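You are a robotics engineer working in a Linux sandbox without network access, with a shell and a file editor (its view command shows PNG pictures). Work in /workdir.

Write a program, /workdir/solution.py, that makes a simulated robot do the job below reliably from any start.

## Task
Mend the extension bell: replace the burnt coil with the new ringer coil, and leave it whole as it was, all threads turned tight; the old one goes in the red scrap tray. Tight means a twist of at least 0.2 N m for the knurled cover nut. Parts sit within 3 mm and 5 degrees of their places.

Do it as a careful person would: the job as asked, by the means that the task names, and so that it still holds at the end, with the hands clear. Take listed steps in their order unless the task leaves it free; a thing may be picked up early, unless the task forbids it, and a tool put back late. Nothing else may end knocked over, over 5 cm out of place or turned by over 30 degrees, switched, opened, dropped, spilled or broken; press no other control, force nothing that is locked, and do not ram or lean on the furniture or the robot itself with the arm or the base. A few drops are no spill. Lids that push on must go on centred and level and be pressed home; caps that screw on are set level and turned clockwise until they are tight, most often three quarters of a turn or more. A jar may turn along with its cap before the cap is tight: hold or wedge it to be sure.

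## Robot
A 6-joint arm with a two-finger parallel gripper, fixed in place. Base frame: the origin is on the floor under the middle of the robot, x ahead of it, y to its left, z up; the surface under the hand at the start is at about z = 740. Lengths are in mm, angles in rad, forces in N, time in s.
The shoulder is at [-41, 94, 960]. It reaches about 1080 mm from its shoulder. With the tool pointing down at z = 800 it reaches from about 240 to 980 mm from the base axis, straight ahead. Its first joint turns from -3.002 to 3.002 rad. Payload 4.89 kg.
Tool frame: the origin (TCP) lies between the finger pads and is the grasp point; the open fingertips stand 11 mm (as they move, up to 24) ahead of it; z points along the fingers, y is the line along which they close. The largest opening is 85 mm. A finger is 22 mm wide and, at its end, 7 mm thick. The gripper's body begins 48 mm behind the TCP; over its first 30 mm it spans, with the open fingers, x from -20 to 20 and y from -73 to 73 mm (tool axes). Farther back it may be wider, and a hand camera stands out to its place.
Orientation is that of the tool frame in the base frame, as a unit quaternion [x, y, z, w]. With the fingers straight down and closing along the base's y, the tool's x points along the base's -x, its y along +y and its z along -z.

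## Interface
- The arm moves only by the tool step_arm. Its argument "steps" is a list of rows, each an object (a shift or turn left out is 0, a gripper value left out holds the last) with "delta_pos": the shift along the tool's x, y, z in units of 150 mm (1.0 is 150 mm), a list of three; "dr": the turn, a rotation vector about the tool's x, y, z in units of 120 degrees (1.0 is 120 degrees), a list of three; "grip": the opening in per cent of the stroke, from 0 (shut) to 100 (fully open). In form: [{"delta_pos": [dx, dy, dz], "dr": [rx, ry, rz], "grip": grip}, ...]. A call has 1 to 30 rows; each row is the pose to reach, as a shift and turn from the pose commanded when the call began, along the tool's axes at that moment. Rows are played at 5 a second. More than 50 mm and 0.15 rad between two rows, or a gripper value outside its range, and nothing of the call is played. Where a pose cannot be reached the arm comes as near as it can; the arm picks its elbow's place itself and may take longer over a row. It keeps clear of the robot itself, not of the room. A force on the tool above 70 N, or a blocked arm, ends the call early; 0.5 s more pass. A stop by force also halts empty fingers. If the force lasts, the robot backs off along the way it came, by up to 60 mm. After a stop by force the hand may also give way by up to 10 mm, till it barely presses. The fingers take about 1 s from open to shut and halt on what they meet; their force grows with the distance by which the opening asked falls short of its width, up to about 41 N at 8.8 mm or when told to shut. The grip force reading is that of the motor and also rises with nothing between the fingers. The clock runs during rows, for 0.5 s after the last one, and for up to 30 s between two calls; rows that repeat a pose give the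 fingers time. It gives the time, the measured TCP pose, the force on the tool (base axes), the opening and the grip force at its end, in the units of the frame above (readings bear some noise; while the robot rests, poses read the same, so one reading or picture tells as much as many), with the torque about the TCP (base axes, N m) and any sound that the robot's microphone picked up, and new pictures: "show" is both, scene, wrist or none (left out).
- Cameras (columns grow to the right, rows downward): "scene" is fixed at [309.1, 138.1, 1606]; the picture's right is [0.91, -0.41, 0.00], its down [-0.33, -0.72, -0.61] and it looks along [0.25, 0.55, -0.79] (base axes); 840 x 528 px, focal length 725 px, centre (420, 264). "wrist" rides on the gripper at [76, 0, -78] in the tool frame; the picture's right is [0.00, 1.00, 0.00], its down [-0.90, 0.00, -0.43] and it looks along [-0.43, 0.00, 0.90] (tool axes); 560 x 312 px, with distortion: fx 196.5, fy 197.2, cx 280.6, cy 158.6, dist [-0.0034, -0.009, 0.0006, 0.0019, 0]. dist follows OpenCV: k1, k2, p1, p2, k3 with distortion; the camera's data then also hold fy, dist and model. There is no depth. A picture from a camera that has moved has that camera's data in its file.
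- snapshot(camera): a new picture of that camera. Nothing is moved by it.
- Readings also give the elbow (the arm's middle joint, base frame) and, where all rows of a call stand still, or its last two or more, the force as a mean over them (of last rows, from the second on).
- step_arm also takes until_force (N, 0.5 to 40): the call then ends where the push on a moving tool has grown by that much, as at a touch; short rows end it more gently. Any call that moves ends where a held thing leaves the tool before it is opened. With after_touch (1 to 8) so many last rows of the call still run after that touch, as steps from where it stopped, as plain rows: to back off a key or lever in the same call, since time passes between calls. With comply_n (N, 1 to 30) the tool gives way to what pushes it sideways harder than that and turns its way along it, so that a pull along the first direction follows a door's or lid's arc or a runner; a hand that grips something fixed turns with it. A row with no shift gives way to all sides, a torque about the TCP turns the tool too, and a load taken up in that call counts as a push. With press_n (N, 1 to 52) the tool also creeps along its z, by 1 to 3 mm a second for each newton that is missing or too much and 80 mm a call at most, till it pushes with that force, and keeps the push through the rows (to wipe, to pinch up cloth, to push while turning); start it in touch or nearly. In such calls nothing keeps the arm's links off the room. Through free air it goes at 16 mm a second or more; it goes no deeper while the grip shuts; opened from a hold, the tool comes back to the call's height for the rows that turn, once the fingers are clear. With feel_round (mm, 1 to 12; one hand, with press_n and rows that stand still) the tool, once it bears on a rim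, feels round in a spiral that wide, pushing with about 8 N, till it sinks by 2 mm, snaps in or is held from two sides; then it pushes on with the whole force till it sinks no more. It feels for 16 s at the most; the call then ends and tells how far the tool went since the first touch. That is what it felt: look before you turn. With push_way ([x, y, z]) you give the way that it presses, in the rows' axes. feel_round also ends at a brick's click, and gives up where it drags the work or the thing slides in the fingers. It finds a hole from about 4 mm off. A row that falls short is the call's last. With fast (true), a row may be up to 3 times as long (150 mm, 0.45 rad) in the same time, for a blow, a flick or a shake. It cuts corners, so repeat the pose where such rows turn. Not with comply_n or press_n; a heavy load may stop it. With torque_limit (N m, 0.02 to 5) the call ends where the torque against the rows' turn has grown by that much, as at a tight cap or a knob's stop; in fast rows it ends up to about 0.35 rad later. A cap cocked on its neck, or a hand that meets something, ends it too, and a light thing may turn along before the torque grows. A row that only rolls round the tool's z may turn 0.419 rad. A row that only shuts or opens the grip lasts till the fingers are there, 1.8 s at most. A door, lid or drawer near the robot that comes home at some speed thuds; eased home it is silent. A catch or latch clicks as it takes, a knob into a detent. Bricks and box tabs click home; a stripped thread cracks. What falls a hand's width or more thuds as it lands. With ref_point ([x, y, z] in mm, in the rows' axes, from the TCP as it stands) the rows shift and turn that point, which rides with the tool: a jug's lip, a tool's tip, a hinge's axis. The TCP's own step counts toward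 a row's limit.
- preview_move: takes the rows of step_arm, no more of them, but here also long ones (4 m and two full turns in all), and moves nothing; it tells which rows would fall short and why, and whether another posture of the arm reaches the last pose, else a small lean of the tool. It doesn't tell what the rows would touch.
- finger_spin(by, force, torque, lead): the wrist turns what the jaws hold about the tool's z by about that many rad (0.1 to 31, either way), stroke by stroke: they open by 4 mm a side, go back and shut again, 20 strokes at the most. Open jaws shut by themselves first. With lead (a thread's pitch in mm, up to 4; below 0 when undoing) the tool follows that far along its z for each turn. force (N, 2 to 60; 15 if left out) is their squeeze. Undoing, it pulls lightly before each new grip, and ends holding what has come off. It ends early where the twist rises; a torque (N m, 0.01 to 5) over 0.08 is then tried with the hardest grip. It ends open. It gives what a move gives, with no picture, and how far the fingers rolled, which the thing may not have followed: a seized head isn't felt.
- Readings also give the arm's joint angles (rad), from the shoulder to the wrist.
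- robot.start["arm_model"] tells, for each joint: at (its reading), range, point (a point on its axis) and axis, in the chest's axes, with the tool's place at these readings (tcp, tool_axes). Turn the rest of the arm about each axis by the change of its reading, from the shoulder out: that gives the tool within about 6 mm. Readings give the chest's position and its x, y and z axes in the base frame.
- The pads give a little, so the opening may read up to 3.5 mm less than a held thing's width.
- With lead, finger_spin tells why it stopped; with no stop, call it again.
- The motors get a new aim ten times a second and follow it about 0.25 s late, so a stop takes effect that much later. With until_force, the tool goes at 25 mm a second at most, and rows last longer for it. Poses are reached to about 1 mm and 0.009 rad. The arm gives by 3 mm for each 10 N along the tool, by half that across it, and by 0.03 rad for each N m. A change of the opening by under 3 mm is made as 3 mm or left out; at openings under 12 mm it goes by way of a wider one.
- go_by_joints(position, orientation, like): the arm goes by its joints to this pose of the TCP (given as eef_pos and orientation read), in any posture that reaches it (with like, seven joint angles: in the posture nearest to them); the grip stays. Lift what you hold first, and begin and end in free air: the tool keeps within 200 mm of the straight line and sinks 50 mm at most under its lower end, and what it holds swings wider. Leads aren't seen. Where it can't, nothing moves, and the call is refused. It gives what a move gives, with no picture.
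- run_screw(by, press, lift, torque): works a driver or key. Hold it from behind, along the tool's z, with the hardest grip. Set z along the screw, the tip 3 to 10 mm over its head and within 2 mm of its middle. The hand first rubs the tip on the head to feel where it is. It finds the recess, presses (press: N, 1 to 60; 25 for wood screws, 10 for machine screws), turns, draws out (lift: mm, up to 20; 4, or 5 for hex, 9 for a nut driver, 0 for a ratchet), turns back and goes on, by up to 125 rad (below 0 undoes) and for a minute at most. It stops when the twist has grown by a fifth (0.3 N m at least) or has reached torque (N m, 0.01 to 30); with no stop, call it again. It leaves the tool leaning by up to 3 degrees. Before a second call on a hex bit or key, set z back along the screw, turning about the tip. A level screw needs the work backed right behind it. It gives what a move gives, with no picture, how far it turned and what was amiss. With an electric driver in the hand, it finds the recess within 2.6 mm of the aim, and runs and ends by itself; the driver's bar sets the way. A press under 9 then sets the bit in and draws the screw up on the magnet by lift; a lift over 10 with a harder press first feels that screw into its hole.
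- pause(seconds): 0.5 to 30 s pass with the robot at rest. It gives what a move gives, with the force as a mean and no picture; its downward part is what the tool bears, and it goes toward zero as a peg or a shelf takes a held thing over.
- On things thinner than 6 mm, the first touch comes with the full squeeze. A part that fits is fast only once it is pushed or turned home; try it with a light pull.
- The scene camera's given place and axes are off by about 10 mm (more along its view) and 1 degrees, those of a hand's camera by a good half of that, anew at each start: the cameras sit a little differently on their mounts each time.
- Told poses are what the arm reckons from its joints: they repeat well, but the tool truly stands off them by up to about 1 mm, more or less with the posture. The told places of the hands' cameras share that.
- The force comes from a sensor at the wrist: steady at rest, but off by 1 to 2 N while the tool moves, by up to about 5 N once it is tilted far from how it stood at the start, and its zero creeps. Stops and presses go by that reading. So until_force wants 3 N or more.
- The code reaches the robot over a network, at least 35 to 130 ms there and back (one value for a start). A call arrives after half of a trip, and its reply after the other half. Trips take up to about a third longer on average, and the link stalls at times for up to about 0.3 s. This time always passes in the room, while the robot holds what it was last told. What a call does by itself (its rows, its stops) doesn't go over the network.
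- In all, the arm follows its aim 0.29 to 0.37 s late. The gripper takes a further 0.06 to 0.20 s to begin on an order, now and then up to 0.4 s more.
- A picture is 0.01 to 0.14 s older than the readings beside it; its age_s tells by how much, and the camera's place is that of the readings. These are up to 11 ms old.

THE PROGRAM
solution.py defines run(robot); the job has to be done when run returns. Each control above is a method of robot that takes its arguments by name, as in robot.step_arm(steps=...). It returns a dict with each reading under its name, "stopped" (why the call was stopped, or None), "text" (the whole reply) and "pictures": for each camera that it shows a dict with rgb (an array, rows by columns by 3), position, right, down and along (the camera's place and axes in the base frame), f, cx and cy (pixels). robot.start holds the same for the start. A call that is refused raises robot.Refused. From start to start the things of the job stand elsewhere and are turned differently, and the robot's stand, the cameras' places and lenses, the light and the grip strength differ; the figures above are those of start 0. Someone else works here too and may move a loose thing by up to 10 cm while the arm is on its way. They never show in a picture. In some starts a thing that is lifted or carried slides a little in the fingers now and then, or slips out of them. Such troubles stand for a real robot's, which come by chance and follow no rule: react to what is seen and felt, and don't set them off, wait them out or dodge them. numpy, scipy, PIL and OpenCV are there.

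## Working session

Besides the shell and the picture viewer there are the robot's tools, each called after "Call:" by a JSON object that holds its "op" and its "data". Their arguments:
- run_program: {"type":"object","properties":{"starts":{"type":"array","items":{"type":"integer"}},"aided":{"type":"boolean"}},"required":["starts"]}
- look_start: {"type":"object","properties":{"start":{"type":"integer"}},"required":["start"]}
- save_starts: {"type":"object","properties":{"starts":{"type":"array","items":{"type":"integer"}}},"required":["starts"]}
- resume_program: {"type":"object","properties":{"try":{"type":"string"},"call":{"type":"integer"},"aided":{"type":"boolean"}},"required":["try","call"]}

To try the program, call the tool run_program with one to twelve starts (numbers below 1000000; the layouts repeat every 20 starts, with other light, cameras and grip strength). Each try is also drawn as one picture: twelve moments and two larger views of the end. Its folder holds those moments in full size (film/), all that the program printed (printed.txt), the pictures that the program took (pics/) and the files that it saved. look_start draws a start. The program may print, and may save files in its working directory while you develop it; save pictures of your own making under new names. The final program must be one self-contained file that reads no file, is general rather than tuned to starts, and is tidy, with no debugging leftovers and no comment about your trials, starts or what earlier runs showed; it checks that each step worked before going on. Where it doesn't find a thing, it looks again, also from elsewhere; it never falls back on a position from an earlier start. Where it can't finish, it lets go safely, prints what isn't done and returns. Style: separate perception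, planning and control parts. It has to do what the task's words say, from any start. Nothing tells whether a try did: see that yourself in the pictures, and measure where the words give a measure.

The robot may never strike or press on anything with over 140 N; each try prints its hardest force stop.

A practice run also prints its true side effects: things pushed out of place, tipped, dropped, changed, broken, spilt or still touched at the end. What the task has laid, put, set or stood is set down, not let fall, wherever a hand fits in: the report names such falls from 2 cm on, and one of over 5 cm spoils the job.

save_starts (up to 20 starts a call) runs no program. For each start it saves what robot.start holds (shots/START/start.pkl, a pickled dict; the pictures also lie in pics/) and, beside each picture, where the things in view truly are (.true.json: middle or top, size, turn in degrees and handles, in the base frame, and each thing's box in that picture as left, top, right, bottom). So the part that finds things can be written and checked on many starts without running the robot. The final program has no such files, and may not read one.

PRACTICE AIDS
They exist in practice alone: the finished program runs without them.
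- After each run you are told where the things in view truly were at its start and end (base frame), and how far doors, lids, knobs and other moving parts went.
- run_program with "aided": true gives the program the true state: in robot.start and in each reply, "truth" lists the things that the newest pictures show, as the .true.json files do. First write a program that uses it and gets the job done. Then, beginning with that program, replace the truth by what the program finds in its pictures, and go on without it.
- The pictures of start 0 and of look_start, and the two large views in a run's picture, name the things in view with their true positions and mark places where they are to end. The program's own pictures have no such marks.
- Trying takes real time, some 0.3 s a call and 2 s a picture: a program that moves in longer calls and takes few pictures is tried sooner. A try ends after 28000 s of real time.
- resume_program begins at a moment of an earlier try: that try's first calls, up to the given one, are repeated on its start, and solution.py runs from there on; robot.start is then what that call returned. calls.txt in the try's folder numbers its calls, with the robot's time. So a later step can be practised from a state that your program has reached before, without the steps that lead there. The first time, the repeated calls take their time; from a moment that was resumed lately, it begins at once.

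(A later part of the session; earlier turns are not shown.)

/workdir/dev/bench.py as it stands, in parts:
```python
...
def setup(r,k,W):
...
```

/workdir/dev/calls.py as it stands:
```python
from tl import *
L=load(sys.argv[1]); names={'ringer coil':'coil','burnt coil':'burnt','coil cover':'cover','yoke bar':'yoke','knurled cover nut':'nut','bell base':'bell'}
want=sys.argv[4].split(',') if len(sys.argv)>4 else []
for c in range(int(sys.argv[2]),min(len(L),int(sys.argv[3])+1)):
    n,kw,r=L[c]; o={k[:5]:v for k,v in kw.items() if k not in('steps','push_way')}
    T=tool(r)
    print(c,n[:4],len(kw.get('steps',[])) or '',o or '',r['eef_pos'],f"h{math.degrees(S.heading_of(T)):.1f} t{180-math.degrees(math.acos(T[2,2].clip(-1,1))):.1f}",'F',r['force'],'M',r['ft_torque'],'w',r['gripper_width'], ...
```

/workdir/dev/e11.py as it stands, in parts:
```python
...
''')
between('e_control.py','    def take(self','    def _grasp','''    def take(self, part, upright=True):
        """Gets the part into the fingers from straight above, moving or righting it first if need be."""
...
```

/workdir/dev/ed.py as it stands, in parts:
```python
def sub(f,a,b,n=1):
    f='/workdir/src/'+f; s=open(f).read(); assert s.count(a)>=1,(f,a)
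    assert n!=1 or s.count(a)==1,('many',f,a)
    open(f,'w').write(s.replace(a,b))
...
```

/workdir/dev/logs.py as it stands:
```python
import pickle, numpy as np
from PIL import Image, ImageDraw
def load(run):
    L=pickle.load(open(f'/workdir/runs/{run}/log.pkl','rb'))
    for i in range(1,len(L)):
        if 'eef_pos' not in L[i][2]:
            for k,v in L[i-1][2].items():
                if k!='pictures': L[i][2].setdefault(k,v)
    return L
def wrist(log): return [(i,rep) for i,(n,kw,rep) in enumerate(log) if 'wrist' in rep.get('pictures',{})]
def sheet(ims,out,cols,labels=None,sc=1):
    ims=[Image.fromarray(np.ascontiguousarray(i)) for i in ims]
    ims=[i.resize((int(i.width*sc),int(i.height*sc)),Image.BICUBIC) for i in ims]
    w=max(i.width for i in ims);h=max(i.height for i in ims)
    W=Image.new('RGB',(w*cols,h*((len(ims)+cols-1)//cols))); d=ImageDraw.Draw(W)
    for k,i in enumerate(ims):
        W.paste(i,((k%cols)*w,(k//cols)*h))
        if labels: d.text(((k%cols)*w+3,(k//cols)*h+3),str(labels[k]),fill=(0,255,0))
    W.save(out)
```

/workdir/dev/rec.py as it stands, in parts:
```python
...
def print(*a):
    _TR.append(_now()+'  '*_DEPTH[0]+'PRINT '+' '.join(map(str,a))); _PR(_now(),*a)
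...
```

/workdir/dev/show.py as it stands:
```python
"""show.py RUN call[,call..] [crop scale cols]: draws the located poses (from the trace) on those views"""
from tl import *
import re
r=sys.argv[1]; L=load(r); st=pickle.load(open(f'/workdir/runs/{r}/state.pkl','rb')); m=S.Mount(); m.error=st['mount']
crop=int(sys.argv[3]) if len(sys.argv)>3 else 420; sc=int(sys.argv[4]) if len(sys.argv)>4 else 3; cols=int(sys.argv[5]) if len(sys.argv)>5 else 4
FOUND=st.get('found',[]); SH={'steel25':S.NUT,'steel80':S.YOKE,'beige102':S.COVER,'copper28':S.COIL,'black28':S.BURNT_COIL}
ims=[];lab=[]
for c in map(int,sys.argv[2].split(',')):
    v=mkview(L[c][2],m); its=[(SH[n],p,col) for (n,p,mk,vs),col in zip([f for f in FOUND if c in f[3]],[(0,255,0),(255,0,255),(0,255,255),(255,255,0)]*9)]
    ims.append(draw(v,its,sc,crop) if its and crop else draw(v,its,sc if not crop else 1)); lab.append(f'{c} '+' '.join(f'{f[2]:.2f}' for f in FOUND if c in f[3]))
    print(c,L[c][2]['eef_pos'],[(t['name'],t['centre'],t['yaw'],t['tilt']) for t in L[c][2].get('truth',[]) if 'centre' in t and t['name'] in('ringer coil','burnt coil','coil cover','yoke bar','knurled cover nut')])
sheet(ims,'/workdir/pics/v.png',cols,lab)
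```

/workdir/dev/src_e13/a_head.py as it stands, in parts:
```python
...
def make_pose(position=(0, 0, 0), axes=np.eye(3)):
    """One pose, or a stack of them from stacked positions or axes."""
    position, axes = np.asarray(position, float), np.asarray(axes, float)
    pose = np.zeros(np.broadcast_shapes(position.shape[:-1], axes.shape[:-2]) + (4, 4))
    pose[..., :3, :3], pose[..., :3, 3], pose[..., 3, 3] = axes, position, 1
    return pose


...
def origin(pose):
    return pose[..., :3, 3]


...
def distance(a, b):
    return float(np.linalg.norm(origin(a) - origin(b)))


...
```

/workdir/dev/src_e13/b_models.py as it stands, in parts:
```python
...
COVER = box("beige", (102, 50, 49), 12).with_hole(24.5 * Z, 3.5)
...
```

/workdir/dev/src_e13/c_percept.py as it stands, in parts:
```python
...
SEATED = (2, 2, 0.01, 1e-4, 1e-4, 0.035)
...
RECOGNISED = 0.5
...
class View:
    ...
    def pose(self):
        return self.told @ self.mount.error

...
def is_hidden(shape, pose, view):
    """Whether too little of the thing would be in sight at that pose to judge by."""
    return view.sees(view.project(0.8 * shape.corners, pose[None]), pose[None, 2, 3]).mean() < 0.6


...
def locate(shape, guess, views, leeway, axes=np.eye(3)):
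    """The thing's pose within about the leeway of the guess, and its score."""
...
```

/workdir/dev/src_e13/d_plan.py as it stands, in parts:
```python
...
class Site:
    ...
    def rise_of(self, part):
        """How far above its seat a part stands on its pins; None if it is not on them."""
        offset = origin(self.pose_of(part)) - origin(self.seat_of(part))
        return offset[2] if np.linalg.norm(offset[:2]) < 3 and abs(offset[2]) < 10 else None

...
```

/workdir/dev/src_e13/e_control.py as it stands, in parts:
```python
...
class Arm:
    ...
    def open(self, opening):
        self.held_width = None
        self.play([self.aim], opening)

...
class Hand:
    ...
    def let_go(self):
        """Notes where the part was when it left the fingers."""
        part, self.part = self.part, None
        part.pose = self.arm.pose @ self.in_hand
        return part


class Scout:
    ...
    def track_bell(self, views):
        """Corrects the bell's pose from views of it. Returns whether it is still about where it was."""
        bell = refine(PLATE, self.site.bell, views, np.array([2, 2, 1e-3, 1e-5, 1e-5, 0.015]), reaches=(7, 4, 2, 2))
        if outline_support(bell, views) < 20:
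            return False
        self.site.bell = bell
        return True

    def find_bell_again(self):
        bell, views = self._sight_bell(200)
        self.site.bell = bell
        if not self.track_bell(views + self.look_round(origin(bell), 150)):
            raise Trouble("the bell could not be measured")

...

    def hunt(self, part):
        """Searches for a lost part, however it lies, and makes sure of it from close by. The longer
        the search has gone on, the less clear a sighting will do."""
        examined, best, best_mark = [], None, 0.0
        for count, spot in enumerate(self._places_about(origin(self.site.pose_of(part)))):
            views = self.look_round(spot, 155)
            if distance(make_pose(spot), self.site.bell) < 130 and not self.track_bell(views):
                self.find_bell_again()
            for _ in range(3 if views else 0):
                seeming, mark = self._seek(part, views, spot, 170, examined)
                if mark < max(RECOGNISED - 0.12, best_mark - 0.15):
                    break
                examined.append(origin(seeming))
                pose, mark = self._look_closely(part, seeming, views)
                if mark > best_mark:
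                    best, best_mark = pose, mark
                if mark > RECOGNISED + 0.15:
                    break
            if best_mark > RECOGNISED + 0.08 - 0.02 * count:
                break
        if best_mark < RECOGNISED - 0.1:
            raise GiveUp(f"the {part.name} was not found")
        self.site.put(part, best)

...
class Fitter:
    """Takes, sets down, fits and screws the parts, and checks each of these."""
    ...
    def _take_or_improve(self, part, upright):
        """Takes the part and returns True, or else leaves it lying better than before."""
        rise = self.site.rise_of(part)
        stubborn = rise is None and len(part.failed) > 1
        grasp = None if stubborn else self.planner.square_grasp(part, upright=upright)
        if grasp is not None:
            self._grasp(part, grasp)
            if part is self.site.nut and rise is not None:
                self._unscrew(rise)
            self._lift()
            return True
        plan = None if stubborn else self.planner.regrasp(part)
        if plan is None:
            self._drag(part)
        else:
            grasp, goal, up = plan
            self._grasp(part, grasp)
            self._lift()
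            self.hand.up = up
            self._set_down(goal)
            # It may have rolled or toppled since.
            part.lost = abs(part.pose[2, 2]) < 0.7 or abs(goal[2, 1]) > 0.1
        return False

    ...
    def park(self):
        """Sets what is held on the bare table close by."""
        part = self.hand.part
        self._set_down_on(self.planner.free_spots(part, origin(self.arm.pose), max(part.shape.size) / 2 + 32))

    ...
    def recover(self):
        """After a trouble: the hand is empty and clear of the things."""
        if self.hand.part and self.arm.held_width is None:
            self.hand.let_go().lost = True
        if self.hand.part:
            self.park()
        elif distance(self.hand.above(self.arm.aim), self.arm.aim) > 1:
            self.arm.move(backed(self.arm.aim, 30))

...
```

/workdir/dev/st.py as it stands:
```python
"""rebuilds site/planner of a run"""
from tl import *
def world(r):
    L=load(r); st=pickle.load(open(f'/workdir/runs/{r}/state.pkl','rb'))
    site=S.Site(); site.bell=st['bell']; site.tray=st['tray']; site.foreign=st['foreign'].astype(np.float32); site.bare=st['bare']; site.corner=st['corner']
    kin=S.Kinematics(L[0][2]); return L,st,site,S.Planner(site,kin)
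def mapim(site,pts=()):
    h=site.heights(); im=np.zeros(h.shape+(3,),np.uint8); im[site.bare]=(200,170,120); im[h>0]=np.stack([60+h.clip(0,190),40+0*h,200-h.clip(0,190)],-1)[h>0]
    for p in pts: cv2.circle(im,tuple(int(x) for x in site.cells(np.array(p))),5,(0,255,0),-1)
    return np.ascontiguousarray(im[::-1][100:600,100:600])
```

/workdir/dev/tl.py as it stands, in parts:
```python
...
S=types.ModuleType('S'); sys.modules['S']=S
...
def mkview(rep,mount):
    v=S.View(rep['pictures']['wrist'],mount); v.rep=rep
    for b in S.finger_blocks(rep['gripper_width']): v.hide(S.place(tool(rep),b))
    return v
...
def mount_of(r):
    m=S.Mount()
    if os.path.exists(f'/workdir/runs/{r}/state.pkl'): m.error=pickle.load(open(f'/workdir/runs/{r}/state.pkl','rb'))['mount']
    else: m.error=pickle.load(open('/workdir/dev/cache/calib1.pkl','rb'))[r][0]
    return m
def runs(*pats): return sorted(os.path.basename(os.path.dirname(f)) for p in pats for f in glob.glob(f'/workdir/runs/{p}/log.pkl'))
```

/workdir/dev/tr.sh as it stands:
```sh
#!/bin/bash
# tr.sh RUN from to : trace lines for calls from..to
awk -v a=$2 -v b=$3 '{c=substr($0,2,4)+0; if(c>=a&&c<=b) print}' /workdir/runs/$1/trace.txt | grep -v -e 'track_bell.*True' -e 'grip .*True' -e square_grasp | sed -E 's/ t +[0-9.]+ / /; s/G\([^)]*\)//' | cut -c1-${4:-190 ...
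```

View /workdir/pics/v.png

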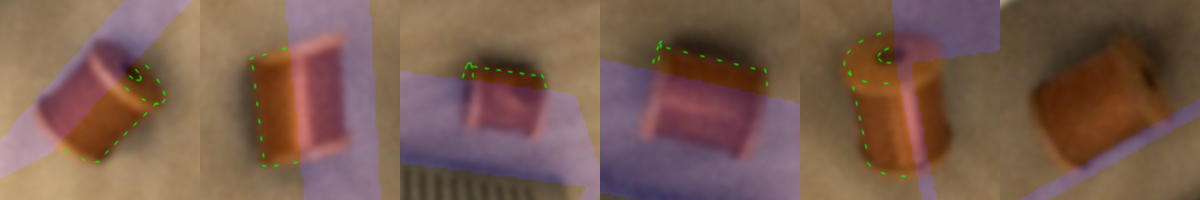

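```bash
cd /workdir/dev && export OMP_NUM_THREADS=1 OPENBLAS_NUM_THREADS=1 && cat > moves.py <<'E'
"""moves.py RUN NAME [to]: when a thing's true place changed"""
from tl import *
L=load(sys.argv[1]); last=None
for c,(n,kw,rep) in enumerate(L[:int(sys.argv[3]) if len(sys.argv)>3 else None]):
    if n!='snapshot': continue
    t=[x for x in rep.get('truth',[]) if sys.argv[2] in x['name']]
    key=[(tuple(np.round(np.array(x['centre'])).astype(int)),x['yaw'],x['tilt']) for x in t]
    if t and (last is None or len(key)!=len(last) or any(np.abs(np.array(a[0])-b[0]).max()>2 for a,b in zip(key,last))): print(c,[(list(map(int,a)),b,c_) for a,b,c_ in key],'tool',np.round(L[c-1][2].get('eef_pos',[0]))); last=key
E
python3 moves.py 017_start5 'coil cover' 300; grep -E "_set_down|_release" ../runs/017_start5/trace.txt | head -12 | cut -c1-120; python3 calls.py 017_start10 426 432 cover,yoke
```

```text
1 [([623, 503, 777], -122.0, 0)] tool [ 306.  459. 1078.]
194 [([492, 536, 764], -122.0, 0)] tool [623. 502. 859.]
277 [([449, 553, 764], -125.0, 0)] tool [615. 505. 896.]
c  94 t 151.4     _set_down  <542.9 536.0 766.9 h14.8 t180.0> 0.00 !! Slipped it slipped out of the fingers
c 139 t 263.8       _set_down  <504.9 642.6 763.5 h-20.3 t125.0>
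c 141 t 271.5         _release  -> cover nut
c 164 t 318.8       _set_down  <510.7 640.9 774.2 h157.9 t135.0>
c 167 t 325.1         _release  -> cover nut
c 176 t 339.7     _set_down  <522.7 636.0 766.8 h-130.0 t180.0> 0.00
c 178 t 343.1       _release  -> cover nut
c 188 t 361.9     _set_down  <493.0 536.3 789.2 h-121.9 t180.0> 0.00
c 190 t 366.5       _release  -> coil cover
c 199 t 381.2     _set_down  <543.0 356.6 766.1 h-122.0 t180.0> 0.00 !! Slipped it slipped out of the fingers
c 220 t 435.1     _set_down  <512.9 376.2 766.5 h-177.5 t180.0> 0.00
c 222 t 438.7       _release  -> yoke bar
426 step 15  [628.5, 535.2, 870.3] h-106.6 t0.2 F [0.2, -0.8, -1.1] M [0.12, 0.03, 0.0] w 48.9   
427 snap  {'camer': 'wrist'} [628.5, 535.2, 870.3] h-106.6 t0.2 F [0.2, -0.8, -1.1] M [0.12, 0.03, 0.0] w 48.9   [('cover', [629.0, 535.0, 847.0], -107.0, 90)]
428 step 2  [629.2, 536.4, 867.3] h-106.7 t0.3 F [0.1, -1.3, -1.2] M [0.18, 0.01, 0.0] w 48.9   
429 step 24 {'until': 4.0} [629.2, 536.2, 862.8] h-106.7 t0.3 F [0.2, -1.3, 0.2] M [0.19, 0.02, 0.0] w 48.9 row 4: the force on the tool changed by  
430 step 3 {'press': 8, 'feel_': 3} [629.7, 533.4, 862.6] h-107.0 t0.5 F [2.5, -0.2, 6.0] M [0.24, 0.02, -0.02] w 48.9   
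431 step 22 {'until': 4.0} [629.6, 533.3, 862.7] h-107.0 t0.5 F [0.6, -1.1, 0.5] M [0.16, 0.09, -0.01] w 48.9 row 3: the force on the tool changed by  
432 step 3 {'press': 8, 'feel_': 3} [629.6, 529.9, 862.6] h-106.7 t0.7 F [2.8, 0.2, 7.0] M [0.24, -0.02, 0.0] w 48.3   
```

```bash
cd /workdir/dev && cat ed.py && cat > e14.py <<'E'
from ed import *
sub('e_control.py','''    def hunt(self, part):
''','''    def _check_surroundings(self, spot, views):
        """Finds the bell and the cover anew if the views do not show them where they were."""
        cover = self.site.cover
        if distance(make_pose(spot), self.site.bell) < 130 and not self.track_bell(views):
            self.find_bell_again()
        if cover.pose is not None and not cover.lost:
            clear = [view for view in views if not is_hidden(COVER, cover.pose, view)]
            if len(clear) > 1 and locate(COVER, cover.pose, clear, SEATED)[1] < RECOGNISED - 0.08:
                cover.lost = True
                self.hunt(cover)

    def hunt(self, part):
''')
sub('e_control.py','''            if distance(make_pose(spot), self.site.bell) < 130 and not self.track_bell(views):
                self.find_bell_again()
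            for _ in range(3 if views else 0):''','''            self._check_surroundings(spot, views)
            for _ in range(3 if views else 0):''')
sub('e_control.py','''            part.lost = abs(part.pose[2, 2]) < 0.7 or abs(goal[2, 1]) > 0.1
''','''            part.lost = abs(part.pose[2, 2]) < 0.7 or up @ grasp.up < 0.99
''')
sub('e_control.py','''        """After a trouble: the hand is empty and clear of the things."""
        if self.hand.part and self.arm.held_width is None:
            self.hand.let_go().lost = True
        if self.hand.part:
            self.park()
        elif''','''        """After a trouble: the hand is empty and clear of the things, and what it held is looked at afresh."""
        part = self.hand.part
        if part and self.arm.held_width is None:
            self.hand.let_go()
        elif part:
            self.park()
        if part:
            part.lost = True
        if''')
E
python3 e14.py && cat > t20.py <<'E'
"""cover's mark in all wide searches where it lies loose"""
from bench import *
def one(r):
    W=world(r); L=W[0]; out=[]; seen=set()
    for k,s in enumerate(W[1].get('seeks',[])):
        if s['reach']<100 or s['name']=='coil cover' or tuple(s['views']) in seen or len(seen)>5: continue
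        seen.add(tuple(s['views'])); s,site,part,vs,t=setup(r,k,W); c=site.cover
        if c.pose is None or c.lost: continue
        clear=[v for v in vs if not S.is_hidden(S.COVER,c.pose,v)]
        if len(clear)<2: continue
        ts=[t for n in s['views'] for t in tr(L[n][2],'coil cover')]
        if not ts: continue
        out.append((round(float(np.linalg.norm(S.origin(c.pose)-ts[0]['centre']))),round(S.locate(S.COVER,c.pose,clear,S.SEATED)[1],2)))
    return out
with Pool(2) as p: R=sum(p.map(one,runs('01[1-7]_*'),1),[])
print(sorted(R,key=lambda x:x[1]))
E
export OMP_NUM_THREADS=1 OPENBLAS_NUM_THREADS=1; python3 t20.py
```

```text
def sub(f,a,b,n=1):
    f='/workdir/src/'+f; s=open(f).read(); assert s.count(a)>=1,(f,a)
    assert n!=1 or s.count(a)==1,('many',f,a)
    open(f,'w').write(s.replace(a,b))
def between(f,a,b,new):
    f='/workdir/src/'+f; s=open(f).read(); i=s.index(a); j=s.index(b,i); open(f,'w').write(s[:i]+new+s[j:])multiprocessing.pool.RemoteTraceback: 
"""
Traceback (most recent call last):
  File "/workdir/dev/t20.py", line 7, in one
    seen.add(tuple(s['views'])); s,site,part,vs,t=setup(r,k,W); c=site.cover
                                                  ~~~~~^^^^^^^
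  File "/workdir/dev/bench.py", line 14, in setup
    ts=[t for c in s['views'] for t in tr(L[c][2],NM[s['name']])]
                                       ~~^^^^^^^^^^^^^^^^^^^^^^^
  File "/workdir/dev/tl.py", line 14, in tr
    def tr(rep,name): return [t for t in rep['truth'] if t['name']==name]
                                         ~~~^^^^^^^^^
KeyError: 'truth'
"""

The above exception was the direct cause of the following exception:

Traceback (most recent call last):
  File "/workdir/dev/t20.py", line 15, in <module>
    with Pool(2) as p: R=sum(p.map(one,runs('01[1-7]_*'),1),[])
                             ~~~~~^^^^^^^^^^^^^^^^^^^^^^^^^
KeyError: 'truth'
```

```bash
cd /workdir/dev && export OMP_NUM_THREADS=1 OPENBLAS_NUM_THREADS=1; sed -i "s/01\[1-7\]_\*/01[123567]_*/" t20.py; python3 t20.py
```

```text
[(47, 0.17), (1, 0.44), (1, 0.65), (1, 0.69), (1, 0.69), (1, 0.7), (1, 0.7), (1, 0.7), (1, 0.7), (1, 0.71), (2, 0.71), (2, 0.72), (1, 0.72), (1, 0.72), (1, 0.72), (2, 0.73), (1, 0.73), (1, 0.75), (1, 0.78), (1, 0.78)]
```

```bash
cd /workdir/dev && python3 - <<'E'
from ed import *
sub('e_control.py','SEATED)[1] < RECOGNISED - 0.08:','SEATED)[1] < RECOGNISED - 0.15:')
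E
cat > force_drag.py <<'E'

# ---- practice only: pretends once per part that it cannot be taken, to exercise the drag ----
_toi=Fitter._take_or_improve; _DRAGGED=set()
def _toi2(s,part,upright):
    if part.pose is not None and s.site.rise_of(part) is None and part.name not in _DRAGGED:
        _DRAGGED.add(part.name); part.failed=(np.eye(4),np.eye(4))
    return _toi(s,part,upright)
Fitter._take_or_improve=_toi2
E
cd .. && dev/build.sh dev/rec.py dev/meddle.py dev/force_drag.py
```

```text
2137 solution.py
```

Call:
{"op": "run_program", "data": {"starts": [10,11,12,13], "aided": true}}

```text
start 10: the program ran to its end; ended at 1103 s after 539 calls; force stops 0; side effects: none; picture: runs/018_start10/film.png
truly, at the start (base frame, mm): bell base middle [670.0, 525.0, 777.0], turned -106.0 degrees; ringer coil middle [705.0, 704.0, 756.0], turned -13.0 degrees; coil cover middle [630.0, 536.0, 777.0], turned -106.0 degrees; knurled cover nut middle [630.0, 536.0, 810.0], turned -106.0 degrees; red scrap tray top [735.0, 285.0, 744.0], turned -93.0 degrees
truly, at the end (base frame, mm): bell base middle [669.0, 525.0, 777.0], turned -106.0 degrees; coil cover middle [630.0, 536.0, 777.0], turned -106.0 degrees; knurled cover nut middle [630.0, 536.0, 810.0], turned -174.0 degrees; burnt coil middle [735.0, 283.0, 758.0], turned 159.0 degrees; red scrap tray top [735.0, 285.0, 744.0], turned -93.0 degrees; bell leaflet middle [908.0, 595.0, 873.0], turned -84.0 degrees; scrap tray middle [735.0, 285.0, 752.0], turned -93.0 degrees
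c 538 t1098.5  The bell is mended.

start 11: the program ran to its end; ended at 830 s after 428 calls; force stops 0; side effects: none; picture: runs/018_start11/film.png
truly, at the start (base frame, mm): bell base middle [401.0, -428.0, 777.0], turned -83.0 degrees; ringer coil middle [738.0, -400.0, 756.0], turned 80.0 degrees; coil cover middle [361.0, -434.0, 777.0], turned -83.0 degrees; knurled cover nut middle [360.0, -434.0, 810.0], turned -83.0 degrees; red scrap tray top [332.0, -707.0, 744.0], turned -138.0 degrees; bell leaflet middle [583.0, -692.0, 873.0], turned -136.0 degrees; scrap tray middle [332.0, -707.0, 752.0], turned -138.0 degrees
truly, at the end (base frame, mm): bell base middle [401.0, -428.0, 777.0], turned -83.0 degrees; coil cover middle [360.0, -433.0, 777.0], turned -83.0 degrees; knurled cover nut middle [360.0, -434.0, 810.0], turned 90.0 degrees; burnt coil middle [332.0, -707.0, 760.0], turned -82.0 degrees; red scrap tray top [332.0, -707.0, 744.0], turned -138.0 degrees; scrap tray middle [332.0, -707.0, 752.0], turned -138.0 degrees; bell leaflet middle [583.0, -692.0, 873.0], turned -136.0 degrees
c 427 t 825.5  The bell is mended.

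start 12: the program ran to its end; ended at 2779 s after 1064 calls; force stops 0; side effects: none; picture: runs/018_start12/film.png
truly, at the start (base frame, mm): bell base middle [446.0, 492.0, 777.0], turned -51.0 degrees; ringer coil middle [675.0, 474.0, 756.0], turned 72.0 degrees; coil cover middle [414.0, 467.0, 777.0], turned -51.0 degrees; knurled cover nut middle [414.0, 467.0, 810.0], turned -51.0 degrees; red scrap tray top [635.0, 235.0, 744.0], turned -93.0 degrees
truly, at the end (base frame, mm): 
c1059 t2767.8  Stopped: a step failed time after time. Not done: fit the cover, screw the nut tight.

start 13: the program ran to its end; ended at 1248 s after 604 calls; force stops 0; side effects: none; picture: runs/018_start13/film.png
truly, at the start (base frame, mm): bell base middle [567.0, 620.0, 777.0], turned -44.0 degrees; ringer coil middle [570.0, 812.0, 756.0], turned -107.0 degrees; coil cover middle [538.0, 591.0, 777.0], turned -44.0 degrees; knurled cover nut middle [538.0, 591.0, 810.0], turned -44.0 degrees; red scrap tray top [735.0, 335.0, 744.0], turned -93.0 degrees
truly, at the end (base frame, mm): bell base middle [567.0, 620.0, 777.0], turned -44.0 degrees; coil cover middle [538.0, 591.0, 777.0], turned -44.0 degrees; knurled cover nut middle [538.0, 591.0, 810.0], turned 141.0 degrees; burnt coil middle [734.0, 334.0, 758.0], turned 44.0 degrees; red scrap tray top [735.0, 335.0, 744.0], turned -93.0 degrees; scrap tray middle [735.0, 335.0, 752.0], turned -93.0 degrees; bell leaflet middle [926.0, 527.0, 873.0], turned -92.0 degrees
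c 603 t1242.9  The bell is mended.
```

```bash
cd /workdir/dev && export OMP_NUM_THREADS=1 OPENBLAS_NUM_THREADS=1 && python3 story.py '018_start1[013]' ; echo; python3 story.py '018_start12' | cut -c1-3500; echo; for s in 10 11 13; do grep -E "dragging" ../runs/018_start$s/trace.txt | cut -c1-140; done
```

```text
== 018_start10

109 DROP coil cover -> t0 b[-70,-162,24]; 115 seen t0.0>,0.77 e1 t0 b[-70,-162,24]; 121 drag; 132 seen t0.0>,0.78 e2 t0 b[-77,-156,24]; 
158 DROP yoke bar -> t0 b[89,-148,4]; 164 seen t0.0>,0.94 e1 t0 b[89,-148,4]; 170 drag; 181 seen t0.0>,0.94 e1 t0 b[89,-168,4]; 
214 DROP burnt coil -> t0 b[80,9,29]; 220 seen t0.0>,0.82 e1 t0 b[80,9,29]; 226 drag; 237 seen t90.0>,0.71 e0 t90 b[120,-1,14]; 
252 DROP burnt coil -> t90 b[120,18,14]; 258 seen t90.0>,0.71 e1 t90 b[120,18,14]; 279 drag; 279 !there is no way to take new coil where it lies.; 285 seen t0.0>,0.80 e1 t0 b[-182,-15,16]; 291 regrasp  (G(w28 o44 c0.04 t168 ),t168,; 
311 DROP new coil -> t0 b[-27,-39,32] | t98 b[53,-39,29]; 317 seen t90.0>,0.81 e2 t98 b[53,-39,29]; 323 regrasp  (G(w28 o44 c0.87 t135 ),t135,; 341 seen t0.0>,0.86 e1 t0 b[208,-47,16]; 
370 DROP yoke bar -> t0 b[75,-149,4]; 377 seen t0.0>,0.94 e1 t0 b[75,-149,4]; 
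407 DROP coil cover -> t0 b[-46,-146,24]; 413 seen t0.0>,0.76 e1 t0 b[-46,-146,24]; 433 drag; 437 !cover nut is not where it was.; 443 seen t0.0>,0.82 e0 t0 b[14,-179,8]; 538 The nut is tight at 0.38 N m.; 538 The bell is mended.; == 018_start11

96 DROP cover nut -> t0 b[-10,-125,8]; 103 seen t0.0>,0.82 e2 t0 b[-10,-125,8]; 109 drag; 122 seen t0.0>,0.82 e2 t0 b[-28,-127,8]; 185 drag; 196 seen t0.0>,0.85 e2 t0 b[-3,338,16]; 216 drag; 219 !yoke bar is not where it was.; 225 seen t0.0>,0.92 e1 t0 b[-225,-26,4]; 
240 DROP yoke bar -> t180 b[-109,-40,4]; 246 seen t0.0>,0.92 e2 t180 b[-109,-40,4]; 252 regrasp  (G(w18 o25 c3.42 t145 ),t145,; 258 !fingers met something on their way to yoke bar.; 264 seen t0.0>,0.87 e2 t180 b[-109,-40,4]; 270 regrasp  (G(w18 o25 c3.90 t145 ),t145,; 
279 DROP yoke bar -> t180 b[-174,-20,4]; 285 seen t0.0>,0.93 e2 t180 b[-174,-20,4]; 305 drag; 316 seen t0.0>,0.75 e1 t0 b[66,-160,24]; 427 The nut is tight at 0.45 N m.; 427 The bell is mended.; == 018_start13

97 DROP cover nut -> t0 b[4,-117,8]; 103 seen t0.0>,0.84 e1 t0 b[4,-117,8]; 109 drag; 120 seen t0.0>,0.83 e0 t0 b[-11,-128,8]; 
147 DROP coil cover -> t90 b[61,-146,25]; 154 seen t90.0>,0.75 e1 t90 b[61,-146,25]; 160 drag; 171 seen t90.0>,0.75 e1 t90 b[71,-152,25]; 177 regrasp  (G(w49 o65 c0.62 t90 ),t135,; 
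187 DROP coil cover -> t90 b[94,-193,51]; 193 seen t90.0>,0.62 e1 t90 b[94,-193,51]; 199 seen t90.0>,0.60 e1 t90 b[94,-193,51]; 205 regrasp  (G(w50 o66 c0.62 t135 ),t135,; 224 seen t0.0>,0.76 e1 t0 b[103,-199,24]; 
268 DROP burnt coil -> t90 b[90,-134,14]; 274 seen t69.6>,0.69 e1 t90 b[90,-134,14]; 280 drag; 292 seen t84.9>,0.70 e2 t90 b[93,-125,14]; 313 seen t90.0>,0.69 e0 t90 b[93,-117,14]; 
328 DROP burnt coil -> t90 b[178,-106,14]; 334 seen t90.0>,0.68 e1 t90 b[178,-106,14]; 355 drag; 355 !there is no way to take new coil where it lies.; 361 seen t0.0>,0.84 e1 t0 b[-131,141,16]; 367 regrasp  (G(w28 o44 c0.04 t168 ),t168,; 377 !new coil does not bear where it should.; 390 seen t0.0>,0.88 e0 t0 b[-192,-47,16]; 410 drag; 422 seen t0.0>,0.92 e1 t0 b[-98,-135,4]; 
437 DROP yoke bar -> t0 b[-60,-100,4]; 444 seen t0.0>,0.93 e1 t0 b[-60,-100,4]; 450 regrasp  (G(w80 o85 c4.10 t145 ),t145,; 456 !fingers met something on their way to yoke bar.; 462 seen t0.0>,0.88 e1 t0 b[-60,-100,4]; 468 drag; 480 seen t0.0>,0.91 e1 t0 b[-89,-118,4]; 603 The nut is tight at 0.39 N m.; 603 The bell is mended.; 
== 018_start12

96 DROP cover nut -> t180 b[4,-136,8]; 102 seen t180.0>,0.82 e0 t180 b[4,-136,8]; 108 drag; 119 seen t180.0>,0.82 e1 t180 b[-12,-128,8]; 125 regrasp  (G(w26 o42 c0.37 t35 ),t125,; 143 seen t90.0>,0.70 e0 t90 b[20,-195,13]; 149 regrasp  (G(w26 o42 c0.18 t114 ),t114,; 167 seen t0.0>,0.84 e1 t0 b[16,-198,8]; 193 !fingers missed coil cover.; 199 seen t0.0>,0.76 e0 t0 b[0,-40,40]; 250 drag; 261 seen t0.0>,0.85 e1 t0 b[167,184,16]; 
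276 DROP new coil -> t0 b[-26,-41,32] | t90 b[56,-12,27]; 282 seen t90.0>,0.83 e0 t90 b[56,-12,27]; 288 regrasp  (G(w28 o35 c0.73 t66 ),t114,; 
299 DROP new coil -> t0 b[-26,-41,32] | t180 b[-105,11,16]; 306 seen t0.0>,0.85 e0 t180 b[-105,11,16]; 327 drag; 339 seen t0.0>,0.93 e1 t0 b[-38,-130,4]; 
355 DROP yoke bar -> t90 b[-32,-111,9]; 362 seen t78.1>,0.79 e2 t90 b[-32,-111,9]; 368 regrasp  (G(w9 o25 c0.25 t90 ),t131,; 386 seen t71.5>,0.68 e3 t90 b[-214,-22,9]; 392 regrasp  (G(w9 o25 c0.00 t90 ),t131,; 409 seen t71.0>,0.68 e3 t90 b[-215,-22,9]; 415 regrasp  (G(w9 o25 c0.00 t90 ),t131,; 432 seen t0.0>,0.92 e1 t0 b[-210,-12,4]; 452 drag; 463 seen t0.0>,0.76 e1 t0 b[108,-156,24]; 
478 DROP coil cover -> t0 b[65,-129,24]; 484 seen t0.0>,0.75 e1 t0 b[65,-129,24]; 
500 DROP coil cover -> t70 b[49,-100,32]; 506 seen t69.6>,0.80 e1 t70 b[49,-100,32]; 512 regrasp  (G(w49 o65 c0.62 t90 ),t135,; 531 seen t90.0>,0.59 e0 t90 b[142,-183,51]; 537 seen t90.0>,0.60 e0 t90 b[142,-183,51]; 543 seen t90.0>,0.60 e1 t90 b[142,-183,51]; 549 regrasp  (G(w50 o66 c0.18 t114 ),t114,; 569 seen t0.0>,0.65 ?; 609 !coil cover does not go on.; 619 seen t0.0>,0.69 ?; 659 !coil cover does not go on.; 669 seen t0.0>,0.67 ?; 709 !coil cover does not go on.; 719 seen t0.0>,0.70 ?; 759 !coil cover does not go on.; 769 seen t0.0>,0.69 ?; 809 !coil cover does not go on.; 819 seen t0.0>,0.68 ?; 859 !coil cover does not go on.; 869 seen t0.0>,0.71 e1 t180 b[122,-155,24]; 909 !coil cover does not go on.; 919 seen t0.0>,0.70 ?; 959 !coil cover does not go on.; 969 seen t0.0>,0.71 ?; 1009 !coil cover does not go on.; 1019 seen t0.0>,0.69 e1 t180 b[119,-165,24]; 1059 !coil cover does not go on.; 1059 Stopped: a step failed time after time. Not done: fit cover,screw nut tight; 

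c 121 t 218.8         dragging  coil cover -> (<531.6 637.9 812.9 h-150.0 t180.0>,[16.63 11.11  0.  ])
c 170 t 336.4         dragging  yoke bar -> (<500.0 482.4 772.9 h-150.0 t180.0>,[-19.62   3.9    0.  ])
c 226 t 466.6         dragging  burnt coil -> (<652.8 446.5 808.9 h-150.0 t180.0>,[-16.63 -11.11   0.  ])
c 279 t 570.8         dragging  new coil !! Trouble there is no way to take the new coil where it lies
c 433 t 896.0         dragging  cover nut -> (<543.8 549.7 779.9 h-150.0 t180.0>,[ 3.9  19.62  0.  ])
c 109 t 178.7         dragging  cover nut -> (<273.3 -431.4 779.9 h120.0 t180.0>,[-3.9  19.62  0.  ])
c 185 t 323.1         dragging  new coil -> (<738.2 -399.4 795.9 h150.0 t180.0>,[-3.9  19.62  0.  ])
c 216 t 387.0         dragging  yoke bar -> (<335.1 -272.3 772.9 h120.0 t180.0>,[19.62  3.9   0.  ])
c 305 t 599.5         dragging  coil cover -> (<245.1 -511.8 812.9 h90.0 t180.0>,[19.62  3.9   0.  ])
c 109 t 188.4         dragging  cover nut -> (<488.2 531.2 779.9 h-150.0 t180.0>,[-19.62   3.9    0.  ])
c 160 t 301.9         dragging  coil cover -> (<509.2 470.9 814.5 h-150.0 t180.0>,[  3.9  -19.62   0.  ])
c 280 t 581.9         dragging  burnt coil -> (<536.9 460.1 796.9 h150.0 t180.0>,[16.63 11.11  0.  ])
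c 355 t 726.0         dragging  new coil !! Trouble there is no way to take the new coil where it lies
c 410 t 838.6         dragging  yoke bar -> (<391.0 574.3 772.9 h-120.0 t180.0>,[11.11 16.63  0.  ])
c 468 t 977.6         dragging  yoke bar -> (<454.0 588.6 772.9 h-120.0 t180.0>,[-34.33   6.83   0.  ])
```

```bash
cd /workdir/dev && export OMP_NUM_THREADS=1 OPENBLAS_NUM_THREADS=1 && cat crops.py | head -30; ./tr.sh 018_start12 543 576 150 | grep -E "right_way|seek|regrasp|_set_down"; ./tr.sh 018_start13 367 385 150 | grep -vE "locate"; ./tr.sh 018_start12 186 199 150| grep -vE "locate"; python3 show.py 018_start12 545,547,549,571,573,575 2>&1 | tail -2
```

```text
"""crops.py NAME run:c1,c2 ... : crops round the true place of a thing"""
from tl import *
NM={'nut':'knurled cover nut','cover':'coil cover','yoke':'yoke bar','burnt':'burnt coil','coil':'ringer coil'}
nm=NM[sys.argv[1]]; ims=[];lab=[]; size=64 if sys.argv[1]=='nut' else 130 if sys.argv[1] in('cover','yoke') else 90
for a in sys.argv[2:]:
    r,cs=a.split(':'); L=load(r); m=mount_of(r)
    for c in map(int,cs.split(',')):
        if L[c][0]!='snapshot': c+=1
        if L[c][0]!='snapshot': continue
        v=mkview(L[c][2],m); t=tr(L[c][2],nm)
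        if not t: continue
        t=t[-1]; p=v.project(np.array([t['centre']]))[0]
        im=cv2.getRectSubPix(v.rgb.clip(0,255).astype(np.uint8),(size,size),(float(p[0]),float(p[1])))
        ims.append(cv2.resize(im,(210,210),interpolation=cv2.INTER_CUBIC)); lab.append(f"{r[-2:]} {c} t{t['tilt']}")
sheet(ims,'/workdir/pics/v.png',6,lab); print(t)
c 543 t1151.3         seek beige102 (v539,v541,v543) -> (<390.7 269.1 791.0 h-135.7 t90.4>,0.60) [1.6s]
c 543 t1151.3         right_way_up beige102 <390.6 269.0 791.0 h-159.4 t90.0> (v539,v541,v543,v527,v529,v531) -> <390.6 269.0 791.0 h-159.4 t90.0>
c 543 t1151.3       seek beige102 (v527,v529,v531) -> (<383.1 274.2 791.7 h142.6 t90.4>,0.48) [4.7s]
c 549 t1168.0         seek beige102 (v545,v547,v549) -> (<390.3 269.5 791.0 h93.6 t90.6>,0.60) [1.6s]
c 549 t1168.0         right_way_up beige102 <390.4 269.0 791.0 h54.8 t90.0> (v545,v547,v549,v527,v529,v531) -> <390.4 269.0 791.0 h54.8 t90.0>
c 549 t1168.0       regrasp  coil cover -> (,<418.9 310.9 781.0 h-124.2 t114.0>,[ 0.91  0.   -0.41])
c 556 t1184.2       _set_down  <418.9 310.9 781.0 h-124.2 t114.0>
c 569 t1210.4       seek beige102 (v565,v567,v569) -> (<391.4 268.8 765.1 h56.0 t94.3>,0.73) [5.2s]
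c 575 t1225.8         seek beige102 (v571,v573,v575) -> (<390.5 269.5 764.9 h56.0 t91.8>,0.65) [1.8s]
c 575 t1225.8         right_way_up beige102 <390.2 269.6 765.0 h55.9 t90.0> (v571,v573,v575,v565,v567,v569) -> <390.2 269.6 765.0 h55.9 t0.0>
c 367       seek copper28 (v363,v365,v367) -> (<569.9 811.0 756.2 h-4.2 t0.5>,0.84)
c 367       settled copper28 <569.9 811.0 756.2 h-4.2 t0.5> (v363,v365,v367) 740.00 -> <569.9 810.9 756.0 h-4.2 t0.0>
c 367       right_way_up copper28 <569.9 810.9 756.0 h-4.2 t0.0> (v363,v365,v367,v357,v359,v361) -> <569.9 810.9 756.0 h-4.2 t0.0>
c 367   take  new coil !! Trouble the new coil does not bear where it should
c 367     _take_or_improve  new coil True !! Trouble the new coil does not bear where it should
c 367       regrasp  new coil -> (,<388.7 721.5 774.9 h-131.7 t168.0>,[-0.21  0.   -0.98]) [1.6s]
c 367       _grasp  new coil 
c 368         confirm  new coil -> <569.8 811.1 756.0 h-4.2 t0.0>
c 370         feel  <567.3 808.3 774.9 h-131.7 t168.0> 5 -> False
c 373       _lift 
c 373         feel  <567.4 808.4 782.9 h-131.7 t168.1> 12 -> False
c 374       _set_down  <388.7 721.5 774.9 h-131.7 t168.0> !! Trouble the new coil does not bear where it should
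c 375         feel  <388.7 721.5 766.9 h-131.7 t168.0> -> True
c 377 PRINT Trouble: the new coil does not bear where it should.
c 377 recover  !! Trouble the new coil does not bear where it should
c 377   park  !! Trouble the new coil does not bear where it should
c 377     _set_down  <389.0 711.8 774.9 h-131.7 t168.0> 0.00 !! Trouble the new coil does not bear where it should
c 378       feel  <389.0 711.8 766.9 h-131.7 t168.0> -> True
c 380 PRINT Trouble: the new coil does not bear where it should.
c 380 recover 
c 380   park 
c 380     _set_down  <389.0 711.8 774.9 h-131.7 t168.0> 0.00
c 381       feel  <389.0 711.8 766.9 h-131.7 t168.0> -> True
c 382       _release  -> new coil
c 384 fit  new coil
c 384   hunt  new coil
c 186         confirm  coil cover -> <413.7 468.9 777.5 h-51.6 t0.0>
c 188         feel  <413.7 468.9 801.8 h-51.6 t180.0> 5 -> False
c 190         grip  50.00 -> False
c 193 PRINT Trouble: the fingers missed the coil cover.
c 193 recover 
c 193 take_off  coil cover
c 193   take  coil cover
c 193     hunt  coil cover
c 199       seek beige102 (v195,v197,v199) -> (<413.8 468.9 780.3 h-58.5 t179.9>,0.76) [7.6s]
c 199       _look_closely  coil cover <413.8 468.9 780.3 h-58.5 t179.9> (v195,v197,v199) -> (<413.7 468.9 780.2 h-58.4 t0.0>,0.76)
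573 [368.1, 249.7, 845.4] []
575 [418.1, 255.6, 845.0] []
```

View /workdir/pics/v.png

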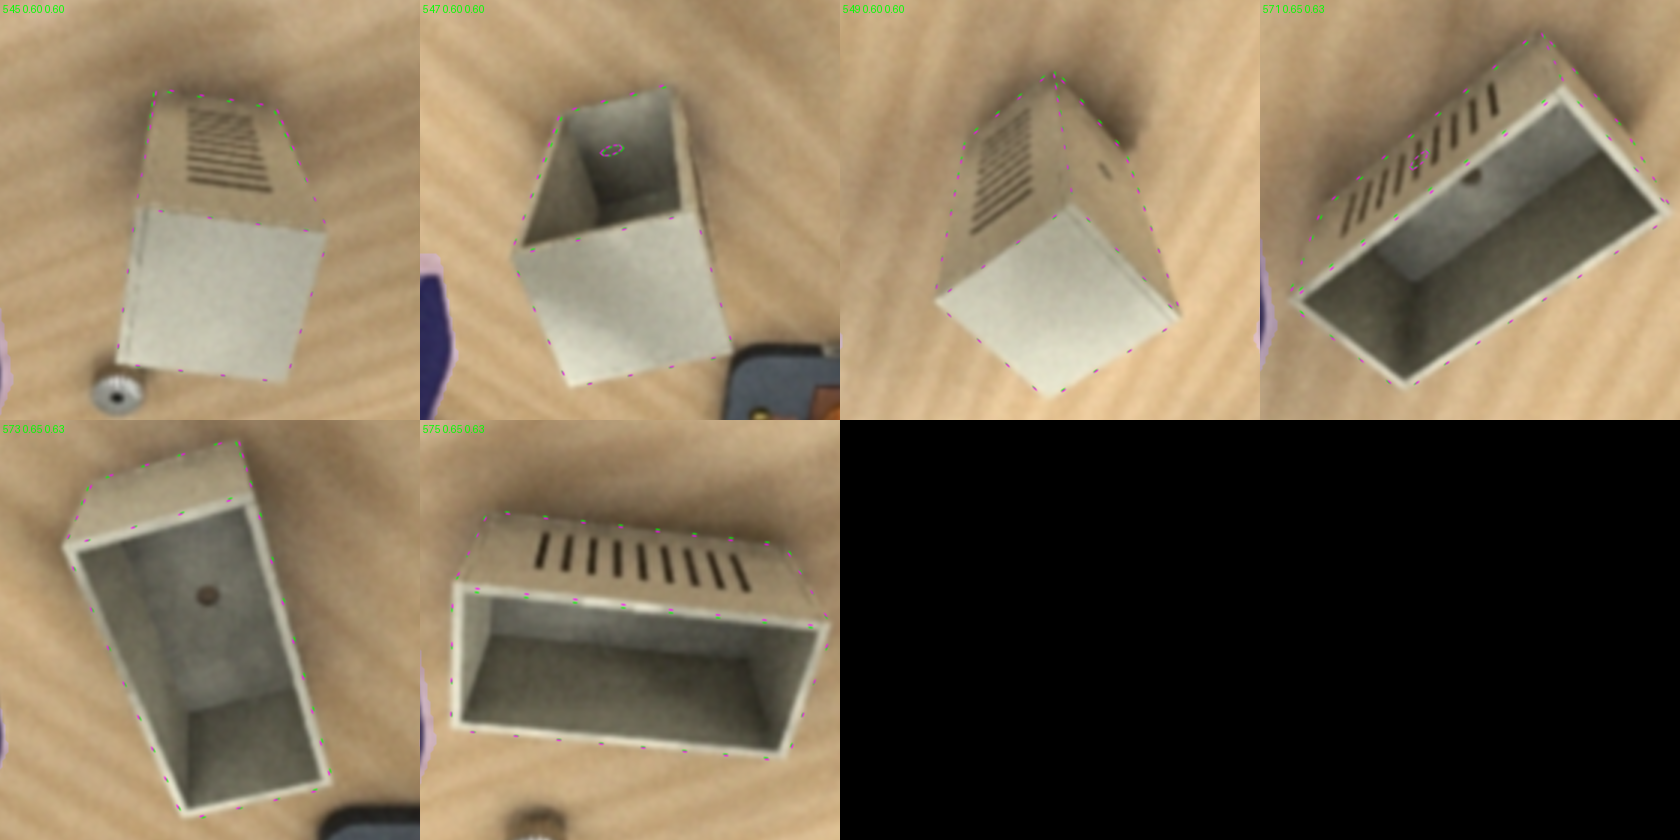

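```bash
cd /workdir/dev && export OMP_NUM_THREADS=1 OPENBLAS_NUM_THREADS=1 && python3 calls.py 018_start12 186 195 cover | cut -c1-200; python3 calls.py 018_start13 374 382 coil | cut -c1-200; cat > t21.py <<'E'
"""collects close looks at the cover"""
from bench import *
def one(r):
    W=world(r); L,st=W[:2]; out=[]; seen=set(); F=[f for f in st['found']]
    for k,s in enumerate(st.get('seeks',[])):
        if s['reach']>50 or s['name']!='coil cover': continue
        far=[x for x in st['seeks'][:k] if x['reach']>50][-1]['views']
        f=[f for f in F if f[0]=='beige102' and f[3]==s['views']]
        ts=[t for c in s['views']+far for t in L[c][2].get('truth',[]) if t['name']=='coil cover']
        if not f or f[0][2]<0.5: continue
        pose=f[-1][1] if f[-1][2]>f[0][2]-0.04 else f[0][1]
        key=tuple(np.round(S.origin(pose)/6))
        if key in seen: continue
        seen.add(key); m=mount_of(r)
        out.append((r,s['views'][-1],pose,[mkview(L[c][2],m) for c in s['views']+far],ts[0]['tilt'] if ts else None))
    for o in out:
        for v in o[3]: v.rep=None; v.mount=None if False else v.mount
    return out
R=sum(map(one,runs('01[1-8]_*')),[])
pickle.dump([(r,c,p,[(v.told,v.mount.error,v.lens,v.colour.astype(np.float16),v.clear.astype(np.uint8),v.rgb.astype(np.uint8)) for v in vs],t) for r,c,p,vs,t in R],open('cache/covers.pkl','wb'))
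print(len(R),[(r[1:3]+r[9:],t) for r,c,p,vs,t in R])
E
python3 t21.py
```

```text
186 step 2  [413.4, 466.4, 846.8] h-51.1 t0.2 F [0.8, -0.4, -0.1] M [0.05, 0.1, 0.02] w 66.4   
187 snap  {'camer': 'wrist'} [413.4, 466.4, 846.8] h-51.1 t0.2 F [0.8, -0.4, -0.1] M [0.05, 0.1, 0.02] w 66.4   [('cover', [415.0, 469.0, 780.0], -59.0, 0)]
188 step 2  [414.0, 468.4, 836.4] h-51.6 t0.3 F [-0.3, -0.3, 0.7] M [0.04, -0.05, 0.02] w 66.4   
189 step 12 {'until': 5} [413.9, 469.0, 801.7] h-51.6 t0.3 F [-0.4, -0.3, 0.0] M [0.03, -0.07, 0.04] w 66.4   
190 snap  {'camer': 'wrist'} [413.9, 469.0, 801.7] h-51.6 t0.3 F [-0.4, -0.3, 0.0] M [0.03, -0.07, 0.04] w 66.4   [('cover', [415.0, 469.0, 780.0], -59.0, 0)]
191 step 1  [413.9, 469.0, 802.0] h-51.6 t0.1 F [-0.2, -0.6, 0.6] M [0.07, -0.03, 0.0] w 52.8   
192 step 1  [413.9, 469.0, 802.0] h-51.6 t0.1 F [-0.3, -0.3, 0.5] M [0.04, -0.05, 0.01] w 66.0   
193 step 3  [413.6, 468.8, 847.2] h-51.6 t0.1 F [0.1, 0.4, -1.4] M [-0.06, 0.02, 0.0] w 66.0   
194 step 7  [413.7, 468.9, 895.3] h-12.5 t0.2 F [0.6, -0.4, -0.8] M [0.07, 0.09, 0.02] w 85.2   
195 snap  {'camer': 'wrist'} [413.7, 468.9, 895.3] h-12.5 t0.2 F [0.6, -0.4, -0.8] M [0.07, 0.09, 0.02] w 85.2   [('cover', [414.0, 469.0, 780.0], -58.0, 0)]
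374 step 3 {'until': 12} [567.5, 808.6, 782.7] h-131.7 t11.9 F [0.4, -0.3, -0.3] M [0.01, 0.07, 0.02] w 28.1   
375 step 11  [388.7, 721.1, 788.2] h-131.7 t12.1 F [1.0, 0.2, -0.4] M [-0.04, 0.15, 0.03] w 28.1   
376 step 8 {'until': 4.0} [388.9, 721.4, 785.0] h-131.7 t12.2 F [1.0, -0.3, 1.0] M [0.07, 0.11, 0.04] w 28.1 row 4: the force on the tool changed by  
377 step 2  [388.6, 721.2, 799.7] h-131.7 t12.1 F [1.2, 0.1, -0.4] M [-0.05, 0.17, 0.03] w 28.1   
378 step 2  [389.4, 712.1, 789.2] h-131.7 t12.1 F [0.9, 0.5, -0.5] M [-0.09, 0.13, 0.01] w 28.1   
379 step 8 {'until': 4.0} [389.4, 712.1, 785.1] h-131.7 t12.1 F [0.7, -0.8, 1.4] M [0.1, 0.08, 0.05] w 28.1 row 4: the force on the tool changed by  
380 step 2  [389.0, 712.1, 799.9] h-131.7 t12.1 F [0.6, -0.5, -0.2] M [0.06, 0.1, 0.02] w 28.1   
381 step 2  [388.7, 711.0, 789.0] h-131.7 t12.1 F [0.4, 0.6, -0.1] M [-0.1, 0.07, 0.0] w 28.1   
382 step 8 {'until': 4.0} [388.8, 711.0, 784.9] h-131.8 t12.2 F [0.8, 0.6, 1.0] M [-0.03, 0.07, 0.02] w 28.1 row 4: the force on the tool changed by  
31 [('151', 0), ('153', 20), ('157', 0), ('163', 10), ('166', 0), ('167', 22), ('168', 163), ('168', 8), ('1710', 90), ('1710', 90), ('173', 9), ('173', 0), ('177', 11), ('177', 0), ('1810', 0), ('1810', 0), ('1810', 0), ('1811', 0), ('1812', 0), ('1812', 0), ('1812', 0), ('1812', 70), ('1812', 90), ('1812', None), ('1812', None), ('1812', None), ('1812', None), ('1813', 90), ('1813', 90), ('1813', 90), ('1813', 0)]
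```

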